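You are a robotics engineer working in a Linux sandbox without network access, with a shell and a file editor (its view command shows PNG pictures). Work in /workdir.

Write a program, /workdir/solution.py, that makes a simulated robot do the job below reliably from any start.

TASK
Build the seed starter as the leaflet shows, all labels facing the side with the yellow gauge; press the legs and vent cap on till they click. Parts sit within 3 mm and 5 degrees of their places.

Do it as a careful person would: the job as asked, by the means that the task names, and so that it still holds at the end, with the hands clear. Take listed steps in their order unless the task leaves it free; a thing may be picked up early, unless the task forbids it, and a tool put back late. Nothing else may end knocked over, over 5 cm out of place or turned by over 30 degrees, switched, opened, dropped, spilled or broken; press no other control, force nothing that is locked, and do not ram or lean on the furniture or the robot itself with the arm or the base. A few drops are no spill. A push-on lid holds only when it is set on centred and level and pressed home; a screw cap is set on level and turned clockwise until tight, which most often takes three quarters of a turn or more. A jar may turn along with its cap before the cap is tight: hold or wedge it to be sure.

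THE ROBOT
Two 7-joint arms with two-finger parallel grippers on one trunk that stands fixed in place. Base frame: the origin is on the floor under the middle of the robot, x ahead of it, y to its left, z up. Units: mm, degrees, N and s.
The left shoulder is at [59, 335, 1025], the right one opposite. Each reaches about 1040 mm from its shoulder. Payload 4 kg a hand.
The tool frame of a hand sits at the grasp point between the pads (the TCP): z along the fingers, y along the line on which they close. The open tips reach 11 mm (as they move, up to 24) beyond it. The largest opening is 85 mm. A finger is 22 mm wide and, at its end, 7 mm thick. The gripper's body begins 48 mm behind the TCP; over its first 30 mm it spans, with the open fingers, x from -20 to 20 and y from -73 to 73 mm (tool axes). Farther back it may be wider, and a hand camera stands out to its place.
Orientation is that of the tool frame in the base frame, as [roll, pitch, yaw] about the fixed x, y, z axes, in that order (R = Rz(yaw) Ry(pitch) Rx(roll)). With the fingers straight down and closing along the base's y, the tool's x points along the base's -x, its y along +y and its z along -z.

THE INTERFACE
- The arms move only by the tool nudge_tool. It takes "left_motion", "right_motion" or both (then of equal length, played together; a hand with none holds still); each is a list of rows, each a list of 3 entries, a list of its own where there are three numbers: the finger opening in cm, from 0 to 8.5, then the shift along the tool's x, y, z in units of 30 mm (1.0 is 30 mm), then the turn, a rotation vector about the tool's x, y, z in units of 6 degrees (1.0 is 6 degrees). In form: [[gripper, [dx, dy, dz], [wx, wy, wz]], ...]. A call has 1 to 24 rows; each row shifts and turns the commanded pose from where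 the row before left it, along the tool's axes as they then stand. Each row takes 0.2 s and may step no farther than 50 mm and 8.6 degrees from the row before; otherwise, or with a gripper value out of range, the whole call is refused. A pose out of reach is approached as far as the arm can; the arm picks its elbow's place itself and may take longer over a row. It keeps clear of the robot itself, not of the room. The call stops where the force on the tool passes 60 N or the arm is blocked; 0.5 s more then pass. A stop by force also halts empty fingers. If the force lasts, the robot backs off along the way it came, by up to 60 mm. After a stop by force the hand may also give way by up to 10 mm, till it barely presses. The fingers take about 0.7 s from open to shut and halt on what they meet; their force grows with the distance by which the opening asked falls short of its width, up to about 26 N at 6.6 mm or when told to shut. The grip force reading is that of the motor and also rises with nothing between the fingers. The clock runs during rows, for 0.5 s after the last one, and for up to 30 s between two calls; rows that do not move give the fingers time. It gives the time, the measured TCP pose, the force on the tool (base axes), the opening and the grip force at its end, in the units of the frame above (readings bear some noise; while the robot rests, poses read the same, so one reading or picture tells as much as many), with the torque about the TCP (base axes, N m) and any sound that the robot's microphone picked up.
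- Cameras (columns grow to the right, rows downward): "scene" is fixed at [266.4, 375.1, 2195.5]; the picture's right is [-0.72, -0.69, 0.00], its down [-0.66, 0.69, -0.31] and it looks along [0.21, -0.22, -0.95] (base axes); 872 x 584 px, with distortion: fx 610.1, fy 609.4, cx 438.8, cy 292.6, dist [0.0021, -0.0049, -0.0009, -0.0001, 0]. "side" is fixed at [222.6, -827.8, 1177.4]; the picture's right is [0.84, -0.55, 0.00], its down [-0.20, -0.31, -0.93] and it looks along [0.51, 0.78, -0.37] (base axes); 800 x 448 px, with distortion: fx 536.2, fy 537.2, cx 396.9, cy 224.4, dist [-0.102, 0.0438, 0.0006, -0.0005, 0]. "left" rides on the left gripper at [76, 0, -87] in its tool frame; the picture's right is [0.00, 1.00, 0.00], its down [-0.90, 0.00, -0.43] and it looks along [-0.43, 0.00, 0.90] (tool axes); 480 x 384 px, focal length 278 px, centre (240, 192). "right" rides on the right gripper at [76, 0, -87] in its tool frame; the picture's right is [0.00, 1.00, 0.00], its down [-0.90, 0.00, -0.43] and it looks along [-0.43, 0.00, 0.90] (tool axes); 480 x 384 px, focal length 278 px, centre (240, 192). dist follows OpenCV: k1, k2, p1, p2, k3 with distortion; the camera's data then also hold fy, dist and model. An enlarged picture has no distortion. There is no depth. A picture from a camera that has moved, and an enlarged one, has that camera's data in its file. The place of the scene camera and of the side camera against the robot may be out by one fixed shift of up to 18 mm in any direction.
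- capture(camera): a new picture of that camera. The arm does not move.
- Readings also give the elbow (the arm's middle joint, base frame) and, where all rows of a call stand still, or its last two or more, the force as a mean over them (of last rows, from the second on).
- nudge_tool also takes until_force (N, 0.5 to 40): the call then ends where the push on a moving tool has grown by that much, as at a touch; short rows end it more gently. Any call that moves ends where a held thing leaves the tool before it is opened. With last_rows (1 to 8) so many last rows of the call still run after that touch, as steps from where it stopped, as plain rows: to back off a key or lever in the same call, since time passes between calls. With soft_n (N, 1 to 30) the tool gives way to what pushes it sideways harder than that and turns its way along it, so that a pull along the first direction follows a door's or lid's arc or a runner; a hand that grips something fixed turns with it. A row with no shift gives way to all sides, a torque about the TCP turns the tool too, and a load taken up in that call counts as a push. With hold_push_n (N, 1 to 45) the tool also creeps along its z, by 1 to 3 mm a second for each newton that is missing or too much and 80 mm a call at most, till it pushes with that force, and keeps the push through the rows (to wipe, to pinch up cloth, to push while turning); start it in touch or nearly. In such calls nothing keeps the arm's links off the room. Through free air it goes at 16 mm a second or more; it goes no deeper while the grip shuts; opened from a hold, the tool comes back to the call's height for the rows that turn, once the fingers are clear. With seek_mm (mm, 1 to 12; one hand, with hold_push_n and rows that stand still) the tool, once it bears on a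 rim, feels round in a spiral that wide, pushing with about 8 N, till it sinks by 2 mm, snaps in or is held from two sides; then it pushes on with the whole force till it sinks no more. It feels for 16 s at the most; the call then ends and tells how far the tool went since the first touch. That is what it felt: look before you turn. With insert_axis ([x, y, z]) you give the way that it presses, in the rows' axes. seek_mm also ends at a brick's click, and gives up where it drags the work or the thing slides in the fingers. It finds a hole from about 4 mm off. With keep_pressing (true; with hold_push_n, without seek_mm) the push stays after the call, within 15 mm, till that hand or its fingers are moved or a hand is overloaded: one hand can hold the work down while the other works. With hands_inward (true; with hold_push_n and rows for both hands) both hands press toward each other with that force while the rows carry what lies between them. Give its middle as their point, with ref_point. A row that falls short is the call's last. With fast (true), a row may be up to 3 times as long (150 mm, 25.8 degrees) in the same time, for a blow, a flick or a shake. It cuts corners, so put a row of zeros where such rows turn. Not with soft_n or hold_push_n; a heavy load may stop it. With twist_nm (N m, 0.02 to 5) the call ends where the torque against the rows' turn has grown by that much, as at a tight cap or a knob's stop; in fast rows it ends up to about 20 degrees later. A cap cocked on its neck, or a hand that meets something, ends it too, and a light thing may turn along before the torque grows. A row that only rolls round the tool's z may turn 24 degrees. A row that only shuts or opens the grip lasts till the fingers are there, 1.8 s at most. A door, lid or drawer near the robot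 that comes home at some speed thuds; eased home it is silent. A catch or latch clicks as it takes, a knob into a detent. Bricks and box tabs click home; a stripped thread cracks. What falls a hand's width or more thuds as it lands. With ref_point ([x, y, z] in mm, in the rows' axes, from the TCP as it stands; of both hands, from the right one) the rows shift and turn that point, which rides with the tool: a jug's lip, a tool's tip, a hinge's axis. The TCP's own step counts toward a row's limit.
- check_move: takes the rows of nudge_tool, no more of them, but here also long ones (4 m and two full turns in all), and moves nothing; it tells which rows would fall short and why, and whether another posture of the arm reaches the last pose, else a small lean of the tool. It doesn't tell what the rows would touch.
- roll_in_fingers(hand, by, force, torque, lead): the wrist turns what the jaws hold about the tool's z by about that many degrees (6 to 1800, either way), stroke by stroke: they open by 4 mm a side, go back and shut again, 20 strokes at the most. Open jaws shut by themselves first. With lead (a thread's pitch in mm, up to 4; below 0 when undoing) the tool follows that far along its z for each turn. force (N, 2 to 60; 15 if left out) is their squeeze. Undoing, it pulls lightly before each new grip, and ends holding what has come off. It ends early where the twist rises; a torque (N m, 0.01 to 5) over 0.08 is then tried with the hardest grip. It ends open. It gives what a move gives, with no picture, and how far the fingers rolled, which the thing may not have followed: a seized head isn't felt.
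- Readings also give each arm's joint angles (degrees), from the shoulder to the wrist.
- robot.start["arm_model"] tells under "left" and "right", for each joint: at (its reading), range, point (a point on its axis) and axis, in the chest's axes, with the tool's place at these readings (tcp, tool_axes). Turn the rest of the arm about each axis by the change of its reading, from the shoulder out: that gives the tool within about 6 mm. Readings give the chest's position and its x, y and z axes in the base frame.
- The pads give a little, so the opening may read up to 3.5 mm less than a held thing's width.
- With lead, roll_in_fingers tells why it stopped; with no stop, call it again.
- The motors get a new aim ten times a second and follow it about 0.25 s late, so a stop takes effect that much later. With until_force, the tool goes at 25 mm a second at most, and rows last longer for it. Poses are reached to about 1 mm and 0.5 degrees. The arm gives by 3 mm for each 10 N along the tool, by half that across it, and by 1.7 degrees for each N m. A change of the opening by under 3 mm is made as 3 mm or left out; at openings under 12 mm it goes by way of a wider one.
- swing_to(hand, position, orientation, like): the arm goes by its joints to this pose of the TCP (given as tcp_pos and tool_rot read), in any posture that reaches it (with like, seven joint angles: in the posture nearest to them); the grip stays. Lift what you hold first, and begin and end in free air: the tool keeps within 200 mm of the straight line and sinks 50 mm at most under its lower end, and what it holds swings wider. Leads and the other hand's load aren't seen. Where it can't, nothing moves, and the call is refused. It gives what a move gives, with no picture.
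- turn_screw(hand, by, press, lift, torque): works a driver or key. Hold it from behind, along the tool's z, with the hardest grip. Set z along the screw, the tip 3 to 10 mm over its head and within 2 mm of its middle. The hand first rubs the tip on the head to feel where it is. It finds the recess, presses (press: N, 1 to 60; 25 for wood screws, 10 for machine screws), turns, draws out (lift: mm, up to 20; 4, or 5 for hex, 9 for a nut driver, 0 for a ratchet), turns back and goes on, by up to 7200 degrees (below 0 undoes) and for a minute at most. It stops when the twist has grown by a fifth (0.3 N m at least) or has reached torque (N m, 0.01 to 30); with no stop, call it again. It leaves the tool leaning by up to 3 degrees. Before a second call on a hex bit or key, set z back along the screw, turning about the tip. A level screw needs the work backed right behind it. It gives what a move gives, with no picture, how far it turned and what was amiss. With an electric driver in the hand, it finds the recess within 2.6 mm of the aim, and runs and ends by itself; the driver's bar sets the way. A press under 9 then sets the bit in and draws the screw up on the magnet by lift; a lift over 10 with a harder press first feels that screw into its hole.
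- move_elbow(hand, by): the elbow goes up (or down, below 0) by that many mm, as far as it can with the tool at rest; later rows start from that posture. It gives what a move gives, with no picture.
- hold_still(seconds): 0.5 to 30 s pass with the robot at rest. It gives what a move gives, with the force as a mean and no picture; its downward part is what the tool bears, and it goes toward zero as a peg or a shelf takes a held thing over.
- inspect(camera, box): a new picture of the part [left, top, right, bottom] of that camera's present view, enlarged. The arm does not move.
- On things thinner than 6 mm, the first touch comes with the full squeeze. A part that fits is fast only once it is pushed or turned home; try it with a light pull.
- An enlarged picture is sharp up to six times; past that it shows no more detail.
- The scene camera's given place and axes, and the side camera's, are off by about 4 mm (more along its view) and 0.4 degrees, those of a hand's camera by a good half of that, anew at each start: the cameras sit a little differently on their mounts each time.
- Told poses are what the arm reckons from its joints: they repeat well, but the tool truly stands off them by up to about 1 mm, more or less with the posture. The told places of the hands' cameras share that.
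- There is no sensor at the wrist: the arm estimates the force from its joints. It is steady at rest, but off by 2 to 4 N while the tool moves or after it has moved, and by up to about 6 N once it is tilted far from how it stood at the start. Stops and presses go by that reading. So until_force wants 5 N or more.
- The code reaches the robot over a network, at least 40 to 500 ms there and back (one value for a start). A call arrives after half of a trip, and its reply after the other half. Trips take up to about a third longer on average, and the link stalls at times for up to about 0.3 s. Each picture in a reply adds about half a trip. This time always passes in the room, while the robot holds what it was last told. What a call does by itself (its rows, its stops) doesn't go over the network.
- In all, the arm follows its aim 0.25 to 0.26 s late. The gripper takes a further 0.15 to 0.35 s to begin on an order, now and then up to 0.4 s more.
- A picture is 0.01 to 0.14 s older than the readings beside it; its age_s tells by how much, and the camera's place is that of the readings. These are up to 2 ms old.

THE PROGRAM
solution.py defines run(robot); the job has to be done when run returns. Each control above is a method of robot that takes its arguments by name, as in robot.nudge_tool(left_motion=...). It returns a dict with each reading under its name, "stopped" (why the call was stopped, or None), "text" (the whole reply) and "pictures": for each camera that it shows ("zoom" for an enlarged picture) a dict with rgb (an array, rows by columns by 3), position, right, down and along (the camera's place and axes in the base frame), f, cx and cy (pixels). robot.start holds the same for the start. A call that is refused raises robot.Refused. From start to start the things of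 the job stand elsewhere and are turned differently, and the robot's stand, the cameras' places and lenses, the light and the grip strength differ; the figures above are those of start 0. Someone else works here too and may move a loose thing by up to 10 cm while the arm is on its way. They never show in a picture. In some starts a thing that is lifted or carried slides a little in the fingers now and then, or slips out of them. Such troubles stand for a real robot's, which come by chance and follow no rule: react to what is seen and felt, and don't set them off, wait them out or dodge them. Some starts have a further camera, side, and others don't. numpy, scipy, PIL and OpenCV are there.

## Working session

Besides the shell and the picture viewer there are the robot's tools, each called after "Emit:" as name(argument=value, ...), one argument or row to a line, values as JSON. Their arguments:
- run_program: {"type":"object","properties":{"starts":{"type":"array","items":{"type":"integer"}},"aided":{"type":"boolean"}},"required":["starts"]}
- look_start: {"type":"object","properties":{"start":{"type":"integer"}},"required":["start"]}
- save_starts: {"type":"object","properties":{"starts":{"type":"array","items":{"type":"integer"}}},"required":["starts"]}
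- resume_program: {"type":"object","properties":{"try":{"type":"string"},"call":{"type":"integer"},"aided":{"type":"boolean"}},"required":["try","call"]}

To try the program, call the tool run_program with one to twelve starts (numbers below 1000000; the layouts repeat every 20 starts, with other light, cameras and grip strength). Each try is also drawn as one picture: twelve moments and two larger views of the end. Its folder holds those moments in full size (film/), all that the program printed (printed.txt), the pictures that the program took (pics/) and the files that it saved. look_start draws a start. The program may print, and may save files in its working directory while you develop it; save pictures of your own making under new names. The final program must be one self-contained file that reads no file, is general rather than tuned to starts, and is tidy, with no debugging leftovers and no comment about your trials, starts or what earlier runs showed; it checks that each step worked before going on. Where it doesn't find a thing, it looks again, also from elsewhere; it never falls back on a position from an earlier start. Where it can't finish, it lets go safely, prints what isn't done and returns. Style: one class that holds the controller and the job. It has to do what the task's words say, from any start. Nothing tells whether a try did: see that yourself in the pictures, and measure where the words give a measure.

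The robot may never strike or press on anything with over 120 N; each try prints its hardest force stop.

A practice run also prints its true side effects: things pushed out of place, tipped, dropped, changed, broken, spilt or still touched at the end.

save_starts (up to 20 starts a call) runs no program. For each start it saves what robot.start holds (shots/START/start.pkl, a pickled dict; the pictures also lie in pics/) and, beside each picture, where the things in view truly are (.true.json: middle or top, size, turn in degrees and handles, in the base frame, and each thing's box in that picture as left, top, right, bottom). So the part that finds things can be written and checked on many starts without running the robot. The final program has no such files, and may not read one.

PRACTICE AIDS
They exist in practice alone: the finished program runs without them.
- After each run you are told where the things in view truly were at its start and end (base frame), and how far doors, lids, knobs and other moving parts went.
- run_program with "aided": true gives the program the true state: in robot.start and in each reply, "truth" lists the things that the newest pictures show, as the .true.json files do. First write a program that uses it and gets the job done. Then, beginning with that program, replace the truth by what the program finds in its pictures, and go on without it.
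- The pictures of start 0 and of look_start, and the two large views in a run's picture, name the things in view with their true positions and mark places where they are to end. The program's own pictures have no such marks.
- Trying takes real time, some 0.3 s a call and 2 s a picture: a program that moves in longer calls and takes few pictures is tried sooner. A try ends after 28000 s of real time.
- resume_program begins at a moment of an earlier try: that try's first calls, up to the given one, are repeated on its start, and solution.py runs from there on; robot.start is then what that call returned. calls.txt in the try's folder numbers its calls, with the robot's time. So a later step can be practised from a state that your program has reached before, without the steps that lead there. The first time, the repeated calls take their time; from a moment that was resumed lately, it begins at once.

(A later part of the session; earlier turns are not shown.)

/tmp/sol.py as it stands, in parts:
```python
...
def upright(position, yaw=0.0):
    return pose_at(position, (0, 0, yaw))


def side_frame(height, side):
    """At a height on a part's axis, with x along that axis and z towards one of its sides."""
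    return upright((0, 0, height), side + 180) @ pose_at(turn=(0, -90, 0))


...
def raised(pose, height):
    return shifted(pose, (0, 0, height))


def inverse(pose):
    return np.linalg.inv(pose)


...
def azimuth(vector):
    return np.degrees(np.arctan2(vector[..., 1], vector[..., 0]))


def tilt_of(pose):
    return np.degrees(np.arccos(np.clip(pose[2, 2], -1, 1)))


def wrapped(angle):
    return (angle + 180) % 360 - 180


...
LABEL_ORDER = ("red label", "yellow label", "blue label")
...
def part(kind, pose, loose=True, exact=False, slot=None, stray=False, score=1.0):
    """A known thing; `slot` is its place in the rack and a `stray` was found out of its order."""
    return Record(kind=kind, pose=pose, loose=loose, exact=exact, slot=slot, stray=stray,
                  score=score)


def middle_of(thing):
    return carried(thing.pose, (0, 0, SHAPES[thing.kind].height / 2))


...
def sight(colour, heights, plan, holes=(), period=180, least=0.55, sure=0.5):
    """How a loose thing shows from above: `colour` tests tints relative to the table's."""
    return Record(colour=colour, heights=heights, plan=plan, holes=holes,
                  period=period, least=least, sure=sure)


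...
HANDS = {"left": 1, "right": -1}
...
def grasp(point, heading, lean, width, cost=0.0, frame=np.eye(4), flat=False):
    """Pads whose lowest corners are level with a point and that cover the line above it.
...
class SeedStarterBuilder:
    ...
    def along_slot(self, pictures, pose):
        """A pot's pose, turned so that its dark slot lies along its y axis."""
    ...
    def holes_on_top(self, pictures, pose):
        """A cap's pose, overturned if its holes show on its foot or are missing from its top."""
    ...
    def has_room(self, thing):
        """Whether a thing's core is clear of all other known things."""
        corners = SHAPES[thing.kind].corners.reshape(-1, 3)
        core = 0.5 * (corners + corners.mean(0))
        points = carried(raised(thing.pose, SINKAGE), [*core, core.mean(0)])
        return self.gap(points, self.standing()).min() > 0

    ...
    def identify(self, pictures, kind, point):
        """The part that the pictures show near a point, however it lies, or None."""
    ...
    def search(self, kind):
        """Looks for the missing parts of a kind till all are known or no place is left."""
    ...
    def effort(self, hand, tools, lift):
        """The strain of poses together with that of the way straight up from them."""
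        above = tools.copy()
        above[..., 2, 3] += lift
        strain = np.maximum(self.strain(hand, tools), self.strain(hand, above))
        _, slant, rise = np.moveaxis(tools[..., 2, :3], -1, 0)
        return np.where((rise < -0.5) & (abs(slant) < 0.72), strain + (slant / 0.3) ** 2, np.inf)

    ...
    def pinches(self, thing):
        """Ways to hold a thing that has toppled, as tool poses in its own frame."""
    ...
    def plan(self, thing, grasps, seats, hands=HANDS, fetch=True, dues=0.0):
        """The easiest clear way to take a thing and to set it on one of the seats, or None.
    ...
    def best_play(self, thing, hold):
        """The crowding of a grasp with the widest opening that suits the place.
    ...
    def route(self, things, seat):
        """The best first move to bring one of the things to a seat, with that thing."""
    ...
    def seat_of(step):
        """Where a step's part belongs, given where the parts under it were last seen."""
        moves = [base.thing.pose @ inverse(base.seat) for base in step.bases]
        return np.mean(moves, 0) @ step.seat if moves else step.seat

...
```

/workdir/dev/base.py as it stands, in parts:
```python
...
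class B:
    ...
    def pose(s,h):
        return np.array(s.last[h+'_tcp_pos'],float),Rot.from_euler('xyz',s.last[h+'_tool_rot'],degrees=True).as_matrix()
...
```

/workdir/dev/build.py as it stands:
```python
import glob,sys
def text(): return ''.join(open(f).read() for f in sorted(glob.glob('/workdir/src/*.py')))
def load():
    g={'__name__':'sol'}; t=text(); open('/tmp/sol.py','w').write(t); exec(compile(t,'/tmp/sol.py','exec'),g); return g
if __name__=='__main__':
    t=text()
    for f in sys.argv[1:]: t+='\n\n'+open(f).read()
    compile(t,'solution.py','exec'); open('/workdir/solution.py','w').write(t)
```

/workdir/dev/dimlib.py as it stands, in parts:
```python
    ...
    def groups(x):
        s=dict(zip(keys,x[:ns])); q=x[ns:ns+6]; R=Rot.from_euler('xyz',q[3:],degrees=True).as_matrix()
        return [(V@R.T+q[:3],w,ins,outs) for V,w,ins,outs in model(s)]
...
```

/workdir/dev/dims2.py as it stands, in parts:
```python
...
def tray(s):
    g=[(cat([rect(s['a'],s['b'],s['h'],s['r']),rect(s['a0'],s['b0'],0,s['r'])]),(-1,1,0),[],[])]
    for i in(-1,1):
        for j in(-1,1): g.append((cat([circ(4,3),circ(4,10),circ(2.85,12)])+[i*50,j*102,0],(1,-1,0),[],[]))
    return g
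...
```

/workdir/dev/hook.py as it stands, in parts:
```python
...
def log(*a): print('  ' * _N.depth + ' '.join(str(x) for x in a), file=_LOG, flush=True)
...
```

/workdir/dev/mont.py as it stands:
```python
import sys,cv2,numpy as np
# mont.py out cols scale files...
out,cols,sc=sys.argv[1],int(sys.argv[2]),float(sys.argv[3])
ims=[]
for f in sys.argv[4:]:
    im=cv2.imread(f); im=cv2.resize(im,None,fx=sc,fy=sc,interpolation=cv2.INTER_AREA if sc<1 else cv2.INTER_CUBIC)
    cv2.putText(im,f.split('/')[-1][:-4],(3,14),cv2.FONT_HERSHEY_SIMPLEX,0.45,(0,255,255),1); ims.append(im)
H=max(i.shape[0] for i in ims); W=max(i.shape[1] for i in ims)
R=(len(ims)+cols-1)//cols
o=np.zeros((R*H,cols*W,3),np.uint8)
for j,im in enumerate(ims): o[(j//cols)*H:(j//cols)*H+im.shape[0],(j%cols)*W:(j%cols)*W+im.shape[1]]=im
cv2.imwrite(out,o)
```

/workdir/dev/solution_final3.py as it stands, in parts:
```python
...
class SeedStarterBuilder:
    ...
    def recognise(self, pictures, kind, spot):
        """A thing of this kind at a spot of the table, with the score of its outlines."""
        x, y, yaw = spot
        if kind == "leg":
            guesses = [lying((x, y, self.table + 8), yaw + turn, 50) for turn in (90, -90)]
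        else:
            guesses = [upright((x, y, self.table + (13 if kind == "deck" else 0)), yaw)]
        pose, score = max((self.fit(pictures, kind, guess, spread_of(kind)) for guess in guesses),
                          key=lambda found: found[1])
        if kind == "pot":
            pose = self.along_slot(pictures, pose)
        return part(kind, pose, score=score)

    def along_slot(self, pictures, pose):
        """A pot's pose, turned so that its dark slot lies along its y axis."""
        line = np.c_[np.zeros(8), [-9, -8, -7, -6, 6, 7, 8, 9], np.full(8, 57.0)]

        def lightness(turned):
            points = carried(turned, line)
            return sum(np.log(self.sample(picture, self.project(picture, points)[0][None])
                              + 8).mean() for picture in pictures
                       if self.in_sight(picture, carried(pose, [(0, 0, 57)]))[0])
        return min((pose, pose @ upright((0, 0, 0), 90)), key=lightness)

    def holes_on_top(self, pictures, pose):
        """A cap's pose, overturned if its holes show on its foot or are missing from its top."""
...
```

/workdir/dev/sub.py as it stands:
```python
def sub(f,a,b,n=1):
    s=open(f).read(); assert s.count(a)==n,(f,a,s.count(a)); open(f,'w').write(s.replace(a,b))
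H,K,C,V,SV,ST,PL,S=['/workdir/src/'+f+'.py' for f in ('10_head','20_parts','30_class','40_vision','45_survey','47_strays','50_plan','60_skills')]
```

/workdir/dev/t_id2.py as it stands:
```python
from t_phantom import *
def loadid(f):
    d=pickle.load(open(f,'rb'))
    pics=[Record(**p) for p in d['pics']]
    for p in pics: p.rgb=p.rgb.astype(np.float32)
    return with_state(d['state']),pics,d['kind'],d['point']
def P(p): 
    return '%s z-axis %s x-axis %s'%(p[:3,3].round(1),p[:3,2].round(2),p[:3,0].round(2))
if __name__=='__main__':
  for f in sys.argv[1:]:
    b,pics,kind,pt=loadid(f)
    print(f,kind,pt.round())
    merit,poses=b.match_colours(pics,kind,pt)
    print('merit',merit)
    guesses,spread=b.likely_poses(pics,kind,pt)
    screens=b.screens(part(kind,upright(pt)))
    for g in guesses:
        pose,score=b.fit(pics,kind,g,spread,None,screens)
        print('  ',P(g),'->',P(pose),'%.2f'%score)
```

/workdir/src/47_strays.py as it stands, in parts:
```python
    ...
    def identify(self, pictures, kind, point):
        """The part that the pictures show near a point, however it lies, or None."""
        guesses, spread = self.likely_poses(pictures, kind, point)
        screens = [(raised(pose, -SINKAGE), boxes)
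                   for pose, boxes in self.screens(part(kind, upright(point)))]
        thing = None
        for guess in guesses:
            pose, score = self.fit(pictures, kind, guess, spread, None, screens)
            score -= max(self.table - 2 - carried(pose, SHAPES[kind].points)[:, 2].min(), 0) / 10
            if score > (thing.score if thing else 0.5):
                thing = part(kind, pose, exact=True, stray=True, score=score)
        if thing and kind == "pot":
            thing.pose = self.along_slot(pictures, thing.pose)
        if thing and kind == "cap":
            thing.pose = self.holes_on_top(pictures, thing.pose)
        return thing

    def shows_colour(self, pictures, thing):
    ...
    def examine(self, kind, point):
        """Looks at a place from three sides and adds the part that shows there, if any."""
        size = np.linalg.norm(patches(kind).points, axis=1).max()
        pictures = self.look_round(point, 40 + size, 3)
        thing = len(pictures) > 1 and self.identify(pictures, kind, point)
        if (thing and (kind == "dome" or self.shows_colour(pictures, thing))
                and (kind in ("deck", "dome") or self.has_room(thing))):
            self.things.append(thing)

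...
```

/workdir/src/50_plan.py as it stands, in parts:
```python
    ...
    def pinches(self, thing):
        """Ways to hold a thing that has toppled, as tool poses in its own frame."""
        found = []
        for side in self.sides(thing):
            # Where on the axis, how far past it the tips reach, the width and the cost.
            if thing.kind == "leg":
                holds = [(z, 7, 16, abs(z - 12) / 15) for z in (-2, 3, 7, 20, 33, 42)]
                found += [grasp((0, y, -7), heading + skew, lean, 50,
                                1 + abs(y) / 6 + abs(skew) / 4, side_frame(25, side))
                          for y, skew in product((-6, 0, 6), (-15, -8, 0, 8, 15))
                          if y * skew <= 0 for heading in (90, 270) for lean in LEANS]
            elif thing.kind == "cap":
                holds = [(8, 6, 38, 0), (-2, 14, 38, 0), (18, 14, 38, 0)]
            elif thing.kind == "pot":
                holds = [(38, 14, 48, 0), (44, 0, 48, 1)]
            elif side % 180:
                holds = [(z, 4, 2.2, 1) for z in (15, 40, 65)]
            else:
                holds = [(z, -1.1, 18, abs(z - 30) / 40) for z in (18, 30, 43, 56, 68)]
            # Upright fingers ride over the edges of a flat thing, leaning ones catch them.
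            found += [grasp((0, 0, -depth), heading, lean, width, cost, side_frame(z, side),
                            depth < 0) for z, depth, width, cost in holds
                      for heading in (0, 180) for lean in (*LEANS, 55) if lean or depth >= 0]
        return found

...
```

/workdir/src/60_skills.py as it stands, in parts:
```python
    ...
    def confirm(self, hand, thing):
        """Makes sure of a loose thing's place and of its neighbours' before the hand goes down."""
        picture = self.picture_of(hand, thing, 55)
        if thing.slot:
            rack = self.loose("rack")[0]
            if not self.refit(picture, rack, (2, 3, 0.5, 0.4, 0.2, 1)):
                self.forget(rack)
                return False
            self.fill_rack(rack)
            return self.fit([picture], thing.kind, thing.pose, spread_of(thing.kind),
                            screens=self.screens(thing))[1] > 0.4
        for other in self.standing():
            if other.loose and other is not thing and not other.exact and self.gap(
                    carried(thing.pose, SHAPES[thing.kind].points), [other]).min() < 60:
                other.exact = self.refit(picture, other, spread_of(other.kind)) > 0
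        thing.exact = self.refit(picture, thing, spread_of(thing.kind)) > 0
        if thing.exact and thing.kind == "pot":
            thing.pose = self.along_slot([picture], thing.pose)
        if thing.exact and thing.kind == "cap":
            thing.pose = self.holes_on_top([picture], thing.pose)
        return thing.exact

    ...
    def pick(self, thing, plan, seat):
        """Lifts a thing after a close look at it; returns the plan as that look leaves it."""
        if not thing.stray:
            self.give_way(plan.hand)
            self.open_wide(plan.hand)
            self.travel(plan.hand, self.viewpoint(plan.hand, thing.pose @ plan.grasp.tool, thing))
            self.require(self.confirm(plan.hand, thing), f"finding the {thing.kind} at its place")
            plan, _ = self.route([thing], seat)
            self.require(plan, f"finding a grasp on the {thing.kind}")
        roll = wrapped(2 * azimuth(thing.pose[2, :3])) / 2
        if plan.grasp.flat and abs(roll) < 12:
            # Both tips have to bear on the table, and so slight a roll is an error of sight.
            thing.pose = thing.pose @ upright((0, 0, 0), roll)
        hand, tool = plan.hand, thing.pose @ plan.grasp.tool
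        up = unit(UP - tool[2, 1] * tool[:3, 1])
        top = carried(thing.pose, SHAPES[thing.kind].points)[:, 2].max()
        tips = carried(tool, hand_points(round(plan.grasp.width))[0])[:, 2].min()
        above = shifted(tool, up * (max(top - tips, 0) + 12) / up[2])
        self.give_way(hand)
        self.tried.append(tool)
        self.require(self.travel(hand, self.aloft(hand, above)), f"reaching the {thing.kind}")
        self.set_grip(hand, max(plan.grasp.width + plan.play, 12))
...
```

```bash
cd /workdir; sed -n '476,640p' runs/046_start14/log.txt | grep -v -E "miss before|feel_down|look_round|mid \[" | cut -c1-200
```

```text
  > lower_load right yellow label[700.9 -80.0 771.9 | yaw -0.1 tilt 0.0] [0.0 0.0 0.0 | yaw 0.0 tilt 0.0] 0 @458 t=978
    DROPPED yellow label 0.84 [696.3 -130.0 820.4 | yaw -0.6 tilt 0.1] @459
    GLIDE right to [703.3 -117.4 902.3 | yaw 89.9 tilt 170.0] at [703.7 -117.5 902.8 | yaw 89.9 tilt 170.0] F [-2.6 -1.8  1.3] j [2.7, 61.4, -39.5, 40.8, 25.1, 80.9, 63.7] time_s: 983.1
    FAIL carrying the yellow label
  > recover @461 t=983
    > unload right @462 t=984
      > set_down right [608.2 -323.4 745.9 | yaw -3.2 tilt 0.0] @462 t=984
        > lower_load right yellow label[608.2 -323.4 745.9 | yaw -3.2 tilt 0.0] [0.0 0.0 0.0 | yaw 0.0 tilt 0.0] @462 t=984
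          > check_load right @463 t=988
            f200 yellow label 1.00 [608.1 -325.1 780.6 | yaw -3.2 tilt 1.0] d [-1.1 -0.   0.1] [ 0.   1.2 -0. ]
    < unload True
  < recover True
  > pick yellow label[608.2 -323.4 745.9 | yaw -3.2 tilt 0.0] plan(right cost 0.4 lean 10 w 2.2 play 16 drop 0) [703.4 -79.5 771.9 | yaw -0.1 tilt 0.0] @470 t=998
    f201 rack 0.65 [597.3 -413.5 740.1 | yaw -2.0 tilt 0.1] d [-5.6  4.8  0.2] [ 0.1 -0.   1.2]
    f202 yellow label 0.11 [600.9 -318.4 745.9 | yaw -1.9 tilt 0.7] d [ 0.8  0.2 -0. ] [-0.1  0.7  0. ]
    FAIL finding the yellow label at its place
  > recover @473 t=1000
  < recover False
  > examine yellow label [ 623.11 -327.25  739.79] @477 t=1010
    > identify (rec,rec,rec) yellow label [ 623.11 -327.25  739.79] @484 t=1026
    < identify yellow label[606.5 -319.6 740.3 | yaw -24.4 tilt 89.8]
    IDENT yellow label @484 ('[606.5 -319.6 740.3 | yaw -24.4 tilt 89.8]', 1.0)
  > pick yellow label[606.5 -319.6 740.3 | yaw -24.4 tilt 89.8] plan(right cost 4.4 lean -15 w 18 play 16 drop 0 ASIDE) [703.4 -79.5 771.9 | yaw -0.1 tilt 0.0] @484 t=1026
      held w 18.1 F [-2.2 -0.7  6.4]
  < pick plan(right cost 4.4 lean -15 w 18 play 16 drop 0 ASIDE)
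  > set_down right [605.1 200.2 741.0 | yaw 180.0 tilt 90.0] @493 t=1050
    > lower_load right yellow label[605.1 200.2 741.0 | yaw 180.0 tilt 90.0] [0.0 0.0 0.0 | yaw 0.0 tilt 0.0] @493 t=1050
      > check_load right @496 t=1061
        f203 yellow label 0.98 [606.3 201.8 769.3 | yaw -178.9 tilt 90.3] d [-0.9 -0.3  0.8] [0.  0.4 0.8]
  > pick yellow label[605.1 200.2 741.0 | yaw 180.0 tilt 90.0] plan(left cost 0.3 lean 10 w 18 play 16 drop 0.0) [703.4 -79.5 771.9 | yaw -0.1 tilt 0.0] @501 t=1070
    f204 yellow label 1.00 [604.3 200.4 741.0 | yaw -180.0 tilt 89.8] d [-0.8  0.2  0.1] [0.  0.2 0. ]
      held w 18.1 F [-1.7 -1.6  9. ]
  < pick plan(left cost 0.3 lean 10 w 18 play 16 drop 0.0)
  > hand_over left plan(right cost 0.1 lean 10 w 18 play 16 drop 0) @515 t=1102
    > check_load left @517 t=1109
      f205 yellow label 0.99 [640.6 -85.9 874.1 | yaw 89.9 tilt 30.0] d [0.2 0.2 0. ] [ 0.  -0.1  0.2]
      held w 18.1 F [-0.8 -2.2  2.4]
  > lower_load right yellow label[700.9 -80.0 771.9 | yaw -0.1 tilt 0.0] [0.0 0.0 0.0 | yaw 0.0 tilt 0.0] 0 @526 t=1131
    > check_load right @527 t=1137
      f206 yellow label 1.00 [668.8 -79.6 820.9 | yaw -0.2 tilt 0.4] d [0.5 0.  0.2] [ 0.1  0.2 -0.5]
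    f207 pot 0.95 [700.6 -80.0 744.9 | yaw -0.3 tilt 0.0] d [-2.8 -0.6  1. ] [ 0.   0.  -0.3]
  > check_seat right yellow label[701.5 -79.4 772.6 | yaw -0.3 tilt 0.2] yellow label[700.9 -80.0 771.9 | yaw -0.1 tilt 0.0] @533 t=1146
    f208 yellow label 1.00 [701.8 -79.6 773.0 | yaw -0.4 tilt 0.6] d [1.5 0.4 1. ] [ 0.1  0.6 -0.1]
    > tick_off yellow label[701.8 -79.6 773.0 | yaw -0.4 tilt 0.6] yellow label[700.9 -80.0 771.9 | yaw -0.1 tilt 0.0] @535 t=1148
> install blue label[700.8 -140.0 771.9 | yaw -0.1 tilt 0.0] @535 t=1148
  > pick blue label[598.0 -394.5 745.9 | yaw -2.0 tilt 0.0] plan(right cost 0.4 lean 0 w 2.2 play 16 drop 0) [703.6 -139.0 771.9 | yaw 0.6 tilt 0.0] @535 t=1148
    f209 rack 0.91 [597.0 -413.3 740.4 | yaw -1.9 tilt 0.1] d [-0.3  0.2  0.5] [ 0.1 -0.   0. ]
    f210 blue label 0.45 [597.9 -394.4 745.9 | yaw -1.1 tilt 0.0] d [ 0.2 -0.   0. ] [ 0.  -0.   0.8]
      not held: w 0.0
    FAIL gripping the blue label
      held w 18.1 F [-1.   0.1  2.8]
  > recover @544 t=1163
  < recover False
  > examine blue label [ 597.22 -431.54  825.82] @548 t=1173
    > identify (rec,rec,rec) blue label [ 597.22 -431.54  825.82] @554 t=1189
    < identify blue label[597.7 -430.6 746.2 | yaw 0.9 tilt 1.9]
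    IDENT blue label @554 ('[597.7 -430.6 746.2 | yaw 0.9 tilt 1.9]', 0.94)
  > examine blue label [ 595.76 -577.61  739.8 ] @554 t=1189
      TANGLED right [4.9, 48.6, -45.5, 88.9, -108.9, -98.1, 37.1]
    > identify (rec,rec,rec) blue label [ 595.76 -577.61  739.8 ] @563 t=1216
    < identify blue label[592.5 -545.9 745.9 | yaw 178.1 tilt 3.6]
    IDENT blue label @563 ('[592.5 -545.9 745.9 | yaw 178.1 tilt 3.6]', 0.88)
  > pick blue label[592.5 -545.9 745.9 | yaw 178.1 tilt 3.6] plan(right cost 0.6 lean 10 w 2.2 play 16 drop 0) [703.6 -139.0 771.9 | yaw 0.6 tilt 0.0] @563 t=1216
      held w 1.9 F [-1.3 -1.3  3.1]
  < pick plan(right cost 0.6 lean 10 w 2.2 play 16 drop 0)
  > lower_load right blue label[700.8 -140.0 771.9 | yaw -0.1 tilt 0.0] [0.0 0.0 0.0 | yaw 180.0 tilt 0.0] 0 @569 t=1229
    > check_load right @571 t=1235
      f211 blue label 1.00 [704.4 -173.6 819.7 | yaw -179.2 tilt 0.4] d [ 0.2  0.1 -0.1] [ 0.2 -0.2 -0.1]
    f212 pot 0.84 [700.3 -141.8 744.7 | yaw -0.3 tilt 0.1] d [-3.3 -2.7  0.8] [-0.1 -0.  -0.8]
  > check_seat right blue label[700.3 -141.2 773.3 | yaw 179.8 tilt 0.1] blue label[700.8 -140.0 771.9 | yaw -0.1 tilt 0.0] @577 t=1244
    f213 blue label 1.00 [700.4 -141.8 771.8 | yaw 179.8 tilt 0.1] d [ 0.  -0.2 -0.1] [ 0.1 -0.   0. ]
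    > tick_off blue label[700.4 -141.8 771.8 | yaw 179.8 tilt 0.1] blue label[700.8 -140.0 771.9 | yaw -0.1 tilt 0.0] @579 t=1246
> install red label[628.9 -19.9 771.9 | yaw -0.1 tilt 0.0] @579 t=1246
  > pick red label[596.4 -432.3 745.9 | yaw -1.9 tilt 0.0] plan(right cost 0.1 lean 0 w 2.2 play 16 drop 0) [631.2 -20.1 771.9 | yaw 0.7 tilt 0.0] @579 t=1246
    f214 rack 0.89 [597.1 -413.3 740.3 | yaw -2.1 tilt 0.1] d [0.1 0.1 0.4] [-0.1  0.  -0.1]
    f215 red label 0.74 [598.5 -432.1 745.9 | yaw -3.2 tilt 0.4] d [ 2.3  0.3 -0. ] [-0.3  0.2 -1.1]
      held w 1.9 F [-1.9 -0.9  1.7]
  < pick plan(right cost 0.1 lean 0 w 2.2 play 16 drop 0)
  > lower_load right red label[628.9 -19.9 771.9 | yaw -0.1 tilt 0.0] [0.0 0.0 0.0 | yaw 0.0 tilt 0.0] 0 @588 t=1259
    > check_load right @589 t=1264
      f216 red label 0.54 [598.4 -55.7 818.9 | yaw -0.7 tilt 0.7] d [-0.6 -1.5 -0. ] [-0.6  0.1 -1.3]
      f217 red label 0.53 [598.5 -59.8 819.0 | yaw -1.5 tilt 2.5] d [-2.2 -1.2  0. ] [-0.9  2.3 -2.1]
      f218 red label 0.00 [596.2 -55.0 818.9 | yaw 0.6 tilt 0.1] d [-0.  0.  0.] [0. 0. 0.]
    f219 pot 0.98 [629.3 -19.6 744.9 | yaw -0.3 tilt 0.2] d [-2.   0.6  1. ] [-0.2 -0.1 -1. ]
  > check_seat right red label[630.2 -19.0 771.7 | yaw -0.3 tilt 0.1] red label[628.9 -19.9 771.9 | yaw -0.1 tilt 0.0] @595 t=1273
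    f220 red label 0.56 [631.8 -19.4 771.6 | yaw -0.3 tilt 0.2] d [ 2.7  0.1 -0.3] [-0.2  0.1  0. ]
    f221 red label 0.51 [627.5 -19.3 771.7 | yaw 0.2 tilt 0.2] d [-1.7  0.2 -0.2] [-0.2 -0.   0.5]
    > tick_off red label[631.8 -19.4 771.6 | yaw -0.3 tilt 0.2] red label[628.9 -19.9 771.9 | yaw -0.1 tilt 0.0] @597 t=1275
> install yellow label[628.9 -79.9 771.9 | yaw -0.1 tilt 0.0] @597 t=1275
  > pick yellow label[595.1 -470.2 745.9 | yaw -2.1 tilt 0.0] plan(right cost 0.2 lean 0 w 2.2 play 16 drop 0) [630.2 -79.1 771.9 | yaw 0.2 tilt 0.0] @597 t=1275
    f222 rack 0.90 [597.0 -413.1 740.3 | yaw -2.1 tilt 0.0] d [-0.1  0.2  0.3] [-0.   0.  -0.1]
    f223 yellow label 0.68 [591.6 -470.5 746.0 | yaw 1.1 tilt 2.6] d [-1.5 -0.6  0. ] [0.2 2.6 3.2]
      held w 1.9 F [-2.3  0.   3.3]
  < pick plan(right cost 0.2 lean 0 w 2.2 play 16 drop 0)
  > lower_load right yellow label[628.9 -79.9 771.9 | yaw -0.1 tilt 0.0] [0.0 -0.0 0.0 | yaw -0.0 tilt 0.0] 0 @606 t=1290
    > check_load right @608 t=1296
      f224 yellow label 0.33 [630.4 -149.2 819.6 | yaw 0.3 tilt 0.1] d [-0.1  0.   0. ] [0.1 0.  0. ]
      f225 yellow label 0.37 [630.4 -149.5 819.6 | yaw 0.3 tilt 0.2] d [-0.2  0.  -0. ] [0.1 0.2 0. ]
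      f226 yellow label 0.33 [630.5 -149.9 819.4 | yaw 0.4 tilt 0.0] d [-0.9  0.  -0.2] [0.1 0.  0.1]
    f227 pot 0.80 [628.9 -79.4 745.0 | yaw -0.3 tilt 0.0] d [-1.3 -0.4  1.1] [-0.  -0.  -0.5]
  > check_seat right yellow label[629.6 -79.7 771.9 | yaw -0.2 tilt 0.0] yellow label[628.9 -79.9 771.9 | yaw -0.1 tilt 0.0] @614 t=1305
    f228 yellow label 0.22 [629.3 -79.6 772.3 | yaw -0.3 tilt 0.2] d [ 0.5 -0.4  0.4] [0.2 0.1 0. ]
    f229 yellow label 0.39 [627.1 -79.9 772.1 | yaw -0.2 tilt 3.2] d [ 0.5 -0.7  0.1] [0.2 3.2 0.1]
    FAIL seeing the yellow label on its seat
  > recover @616 t=1307
  < recover False
  > examine yellow label [698.28 -79.89 805.02] @619 t=1315
    > identify (rec,rec,rec) yellow label [698.28 -79.89 805.02] @625 t=1328
    IDENT yellow label @625 None
```

```bash
cd /workdir; ls dev; cat dev/x_cap.py | head -50; python dev/mont.py /tmp/m.png 1 1 runs/046_start5/id617.jpg runs/046_start12/id376.jpg runs/046_start19/id397.jpg
```

```text
ba.py
base.py
build.py
colors.py
dimlib.py
dims.py
dims2.py
dims3.py
dims4.py
env.py
ev.sh
gripview.py
hook.py
last.sh
mkresume.py
mont.py
offline.py
ortho.py
refine.py
solution_029.py
solution_final1.py
solution_final2.py
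solution_final3.py
span.py
sub.py
t_95.py
t_95b.py
t_95c.py
t_99.py
t_99b.py
t_cap.py
t_cap2.py
t_capseat.py
t_chim.py
t_chim2.py
t_dome.py
t_dome2.py
t_feat.py
t_id.py
t_id2.py
t_id3.py
t_id4.py
t_id5.py
t_inhand.py
t_legs.py
t_none.py
t_ph2.py
t_phantom.py
t_plan.py
t_press.py
t_rack2.py
t_rack3.py
t_refit.py
t_reg.py
t_scene.py
t_slide.py
t_stock.py
t_straw.py
timeline.py
x_cap.py
x_dome.py
x_drop.py
x_drop2.py
x_drop3.py
x_edge.py
x_few.py
x_flat.py
x_lab.py
x_survey.py
def _go(b):
    step = b.steps[-1]
    def drop(lean, height):
        thing = b.loose('cap')[0]; seat = b.seat_of(step)
        plan = b.plan(thing, [g for g in b.grasps(thing) if g.lean == 0], None, ['left'])
        b.give_way('left'); tool = thing.pose @ plan.grasp.tool
        b.open_wide('left'); b.travel('left', raised(tool, 40)); b.set_grip('left', 54)
        b.feel_down('left', tool, 3); b.take_hold('left', thing, plan.grasp); b.rise('left')
        goal = tool_pose((620, 330, 900), 0, lean)
        b.glide('left', raised(b.aim['left'], 80), raised(goal, b.table + height - b.lowest('left', goal)))
        b.let_go('left', 20); b.command('hold_still', seconds=2); b.rise('left'); b.forget(thing)
        b.search('cap')
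        found = b.loose('cap'); log('DROPPED', lean, height, [P(t.pose) for t in found])
        return found
    for lean, height in ((60, 40), (60, 90), (45, 120), (70, 20), (70, 60), (30, 130)):
        found = drop(lean, height)
        if not found or tilt_of(found[0].pose) > 45: break
    _B.prepare = lambda s: None; b.build()
```

View /tmp/m.png

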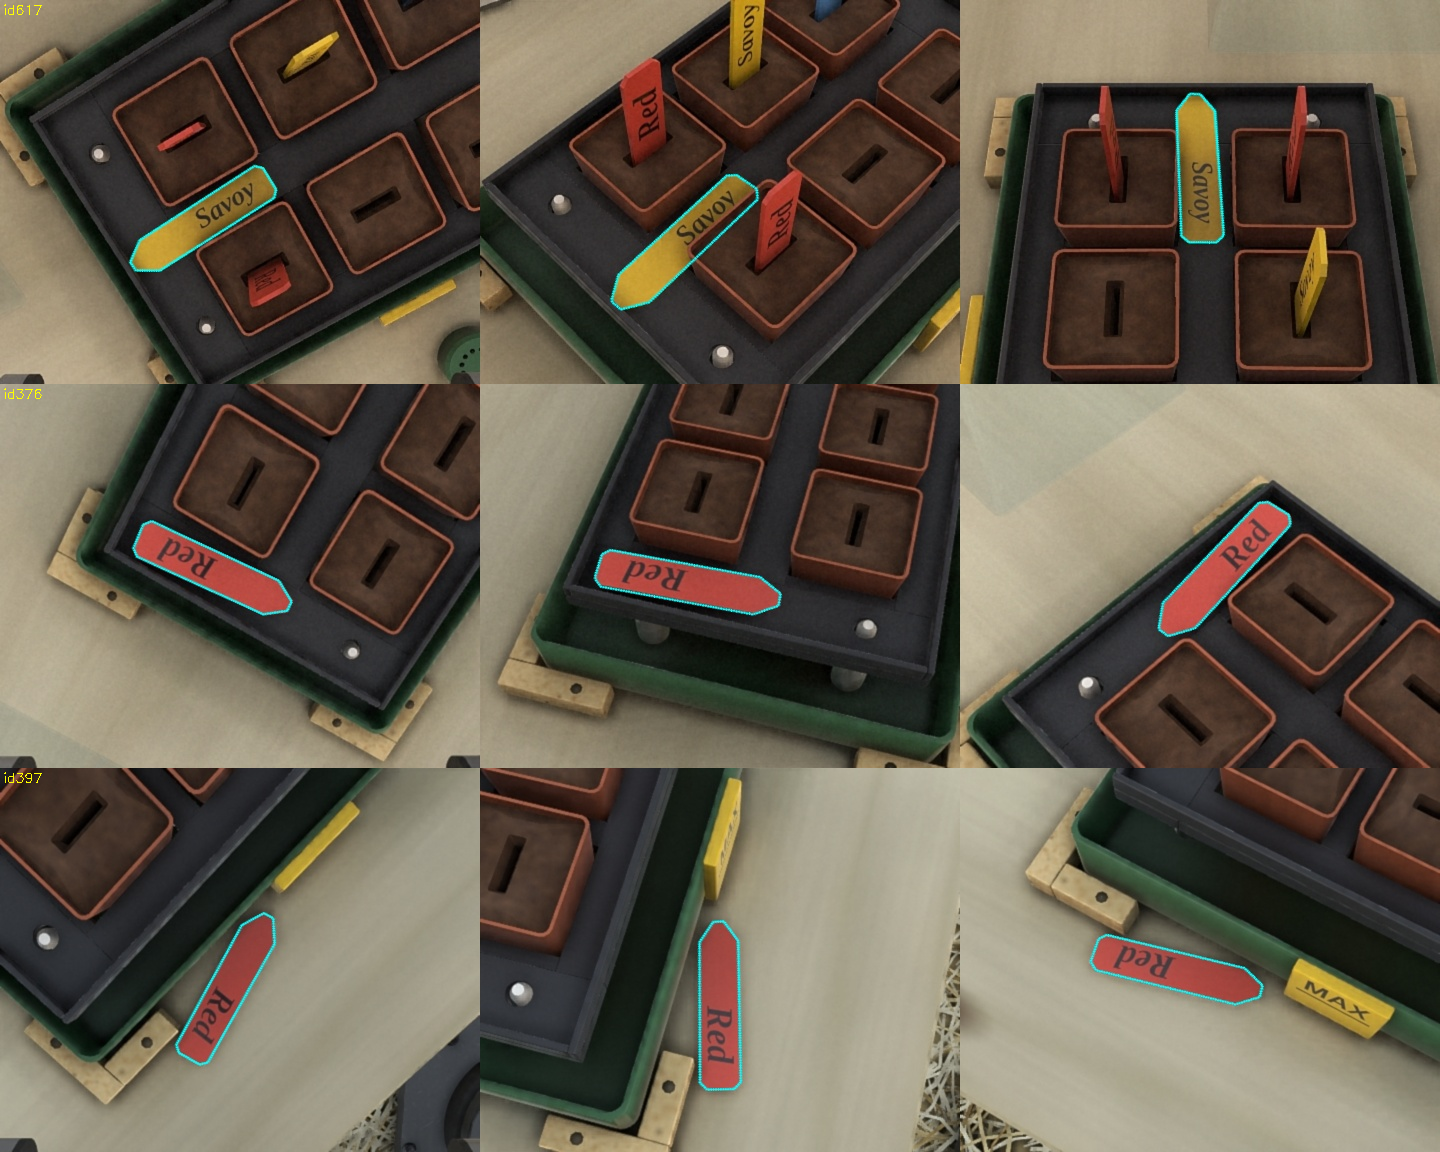

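```bash
cd /workdir; cat dev/mkresume.py; cat > dev/t_stuck.py <<'E'
from t_id2 import *
CASES={'5':('046_start5/id617',15),'12':('046_start12/id376',14),'14':('046_start14/id969',15),'15':('046_start15/id586',15),'19':('046_start19/id397',14)}
def case(n):
    f,k=CASES[n]; b,pics,kind,pt=loadid('/workdir/runs/%s.pkl'%f); b.tried=[]
    t=b.identify(pics,kind,pt); b.things.append(t); return b,t,b.steps[k]
if __name__=='__main__':
  for n in sys.argv[1:] or CASES:
    b,t,step=case(n); loc=inverse(b.tray.pose)@t.pose
    print(n,t.kind,'in tray frame',P(loc))
    gs=b.pinches(t); ok=[]
    for g in gs:
        tool=t.pose@g.tool; e=min(float(b.effort(h,tool,60)) for h in HANDS); c=b.best_play(t,g)
        if c[0]<np.inf: ok.append((round(g.pivot[2,3]),g.width,g.lean,round(azimuth(tool[:3,0])),round(e,1),round(c[0],1),c[1]))
    print(len(gs),'clear:',ok[:30])
    t0=time.time(); plan,_=b.route([t],b.seat_of(step)); print('  plan',plan and (round(plan.cost,1),plan.hand,plan.aside,plan.grasp.lean,plan.grasp.width,plan.play,plan.seat is not None and P(plan.seat)),'%.0fs'%(time.time()-t0))
E
cd dev; python t_stuck.py
```

```text
# mkresume.py try call [extra.py]: solution.py that goes on from the state saved at that call
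import sys,base64,pickle,subprocess,zlib
tr,call=sys.argv[1],sys.argv[2]
blob=base64.b64encode(zlib.compress(open(f'/workdir/runs/{tr}/state{call}.pkl','rb').read())).decode()
extra=open(sys.argv[3]).read() if len(sys.argv)>3 else 'def _go(b): _B.prepare = lambda s: None; b.build()\n'
open('/tmp/res.py','w').write(f'''
import base64, zlib
_STATE = pickle.loads(zlib.decompress(base64.b64decode("{blob}")))
{extra}
def _run(robot):
    b = object.__new__(_B); vars(b).update(_STATE); b.robot = _Count(robot); _N.calls = {call}
    b.readings = b.robot.hold_still(seconds=0.5)
    for k, v in _DEFAULTS().items():
        if not hasattr(b, k): setattr(b, k, v)
    b.lens = {{hand: b.capture(hand) for hand in HANDS}}
    _go(b)
def _DEFAULTS(): return dict(steps=[], tried=[])
''')
subprocess.run(['python','/workdir/dev/build.py','/workdir/dev/hook.py','/tmp/res.py'],check=True)
5 yellow label in tray frame [ -3.4 117.4  51.4] z-axis [ 0.04 -1.    0.  ] x-axis [0.08 0.01 1.  ]
300 clear: []
  plan None 5s
12 red label in tray frame [-9.9 99.1 50.9] z-axis [0.99 0.09 0.06] x-axis [-0.06 -0.    1.  ]
300 clear: []
  plan None 3s
14 yellow label in tray frame [-109.6  -58.4    2. ] z-axis [-0.16  0.99 -0.  ] x-axis [0.06 0.01 1.  ]
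300 clear: []
  plan None 4s
15 yellow label in tray frame [-105.3  -98.8    0.4] z-axis [-0.12  0.99  0.  ] x-axis [ 0.15  0.02 -0.99]
300 clear: []
  plan None 3s
19 red label in tray frame [-105.8   32.     1. ] z-axis [-0.27  0.96  0.  ] x-axis [-0.05 -0.01 -1.  ]
300 clear: []
  plan None 2s
```

```bash
cd /workdir; python - <<'E'
import glob,re,numpy as np
rows=[]; picks=0
for f in sorted(glob.glob('runs/0[2-9]*/log.txt')):
    L=open(f).read().split('\n'); org=None; dropped=False
    for i,l in enumerate(L):
        m=re.search(r'> pick (.*?)\[([-\d.]+) ([-\d.]+) ([-\d.]+)',l)
        if m: org=(m.group(1),np.array([float(x) for x in m.groups()[1:]])); dropped=False; at=None
        if 'DROPPED' in l: dropped=True
        m=re.search(r'GLIDE \w+ to \[([-\d.]+) ([-\d.]+) ([-\d.]+).* at \[([-\d.]+) ([-\d.]+) ([-\d.]+)',l)
        if m: v=[float(x) for x in m.groups()]; at=np.array(v[3:]); to=np.array(v[:3])
        m=re.search(r'FAIL (carrying|lifting|keeping hold of|bringing) the',l)
        if m and org and not dropped and 'label' in org[0]:
            rows.append((f.split('/')[1],org[0],m.group(1),None if at is None else (round(np.hypot(*(at-org[1])[:2])),round(np.hypot(*(at-to)[:2])),round(at[2]))))
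for r in rows: print(r)
E
grep -h "STOP" runs/046*/log.txt | sed 's/^ *//' | cut -c1-110| sort | uniq -c
```

```text
('020_start19', 'red label', 'bringing', (302, 1, 899))
('020_start9', 'red label', 'lifting', (1, 1, 915))
('027_start19', 'red label', 'carrying', (76, 365, 797))
('029_start48', 'red label', 'lifting', (2, 0, 913))
('029_start59', 'yellow label', 'lifting', (8, 1, 868))
('040_start11', 'red label', 'lifting', (2, 0, 923))
('043_start11', 'red label', 'keeping hold of', None)
('043_start11', 'red label', 'lifting', (2, 0, 917))
('043_start19', 'red label', 'carrying', (401, 203, 806))
('043_start19', 'red label', 'carrying', (28, 195, 794))
('046_start0', 'red label', 'carrying', (154, 105, 829))
('046_start10', 'yellow label', 'carrying', (175, 55, 794))
('046_start10', 'yellow label', 'carrying', (84, 241, 811))
('046_start14', 'yellow label', 'keeping hold of', None)
('046_start17', 'blue label', 'carrying', (282, 40, 836))
('046_start17', 'blue label', 'carrying', (282, 41, 836))
('046_start5', 'yellow label', 'carrying', (246, 2, 910))
      2 STOP stopped in row 1 (left hand): the held thing left the tool; the commanded pose is now the measured one
      1 STOP stopped in row 14 (left hand): the held thing left the tool; the commanded pose is now the measured one
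      1 STOP stopped in row 16 (right hand): the held thing left the tool; the commanded pose is now the measured one
      1 STOP stopped in row 19 (right hand): the held thing left the tool; the commanded pose is now the measured one
      1 STOP stopped in row 2 (left hand): the held thing left the tool; the commanded pose is now the measured one
      1 STOP stopped in row 20 (left hand): the held thing left the tool; the commanded pose is now the measured one
      2 STOP stopped in row 21 (right hand): the held thing left the tool; the commanded pose is now the measured one
      1 STOP stopped in row 6 (right hand): the held thing left the tool; the commanded pose is now the measured one
      1 STOP stopped in row 8 (right hand): the held thing left the tool; the commanded pose is now the measured one
```

```bash
cd /workdir; python - <<'E'
import sys; sys.path.insert(0,'dev')
from sub import *
sub(ST,'''        if thing and kind == "pot":
            thing.pose = self.along_slot(pictures, thing.pose)
        if thing and kind == "cap":
            thing.pose = self.holes_on_top(pictures, thing.pose)
        return thing
''','''        if thing:
            self.orient(pictures, thing)
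        return thing
''')
sub(S,'''        if thing.exact and thing.kind == "pot":
            thing.pose = self.along_slot([picture], thing.pose)
        if thing.exact and thing.kind == "cap":
            thing.pose = self.holes_on_top([picture], thing.pose)
''','''        if thing.exact:
            self.orient([picture], thing)
''')
sub(S,'''        roll = wrapped(2 * azimuth(thing.pose[2, :3])) / 2
        if plan.grasp.flat and abs(roll) < 12:
            # Both tips have to bear on the table, and so slight a roll is an error of sight.
            thing.pose = thing.pose @ upright((0, 0, 0), roll)
''','')
sub(SV,'''        if kind == "pot":
            pose = self.along_slot(pictures, pose)
        return part(kind, pose, score=score)
''','''        if kind == "pot":
            pose = self.along_slot(pictures, pose)
        return part(kind, pose, score=score)

    def orient(self, pictures, thing):
        """Settles what a thing's outlines leave open about the way that it is turned."""
        roll = wrapped(2 * azimuth(thing.pose[2, :3])) / 2
        if thing.kind == "pot":
            thing.pose = self.along_slot(pictures, thing.pose)
        elif thing.kind == "cap":
            thing.pose = self.holes_on_top(pictures, thing.pose)
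        elif thing.kind in LABEL_ORDER and 45 < tilt_of(thing.pose) < 135 and abs(roll) < 12:
            # So slight a roll is an error of sight, and so is a place under the table's top.
            pose = thing.pose @ upright((0, 0, 0), roll)
            thing.pose = raised(pose, max(self.table + 1 - middle_of(thing)[2], 0))
''')
sub(PL,'''                holds = [(z, -1.1, 18, abs(z - 30) / 40) for z in (18, 30, 43, 56, 68)]
''','''                holds = [(z, -1.1, 18, abs(z - 30) / 40) for z in (13, 18, 30, 43, 56, 68, 74)]
                # Where there is no room beside a label, the pads' corners take it by its ends.
                found += [grasp((0, way * y, 1.1), way * 90, lean, 80, 4, side_frame(40, side), True)
                          for way in (-1, 1) for lean, y in ((-8, -9), (8, 9), (15, 7), (25, 5))]
''')
sub(ST,'''                and (kind in ("deck", "dome") or self.has_room(thing))):''','''                and (kind in ("deck", "dome", "cap") or self.has_room(thing))):''')
E
cd dev; python t_stuck.py
```

```text
5 yellow label in tray frame [ -3.4 117.4  51.4] z-axis [ 0.04 -1.    0.  ] x-axis [-0.  0.  1.]
388 clear: [(13, 18, 10, -88, 0.0, np.float64(0.9), 16), (13, 18, 20, -88, 0.0, np.float64(0.9), 16), (13, 18, 30, -88, 0.3, np.float64(1.5), 16), (13, 18, 38, -88, 0.8, np.float64(1.1), 16), (13, 18, 45, -88, 1.7, np.float64(2.7), 16), (13, 18, 55, -88, 3.4, np.float64(4.3), 16), (13, 18, -30, 92, 0.0, np.float64(1.6), 16), (13, 18, -15, 92, 0.1, np.float64(0.9), 16), (18, 18, 45, -88, 1.7, np.float64(4.2), 16), (18, 18, 55, -88, 3.4, np.float64(4.3), 16)]
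  plan (np.float64(2.1), 'left', False, -15, 18, 16, False) 0s
12 red label in tray frame [-9.9 99.1 50.9] z-axis [0.99 0.09 0.06] x-axis [-0.06 -0.01  1.  ]
388 clear: [(40, 80, 25, 97, inf, np.float64(2.3), 16)]
  plan None 3s
14 yellow label in tray frame [-109.6  -58.4    2. ] z-axis [-0.16  0.99 -0.  ] x-axis [-0.  0.  1.]
388 clear: []
  plan None 4s
15 yellow label in tray frame [-105.3  -98.8    0.9] z-axis [-0.12  0.99  0.  ] x-axis [-0.  0. -1.]
388 clear: []
  plan None 4s
19 red label in tray frame [-105.8   32.     1. ] z-axis [-0.27  0.96  0.  ] x-axis [-0.  0. -1.]
388 clear: []
  plan None 3s
```

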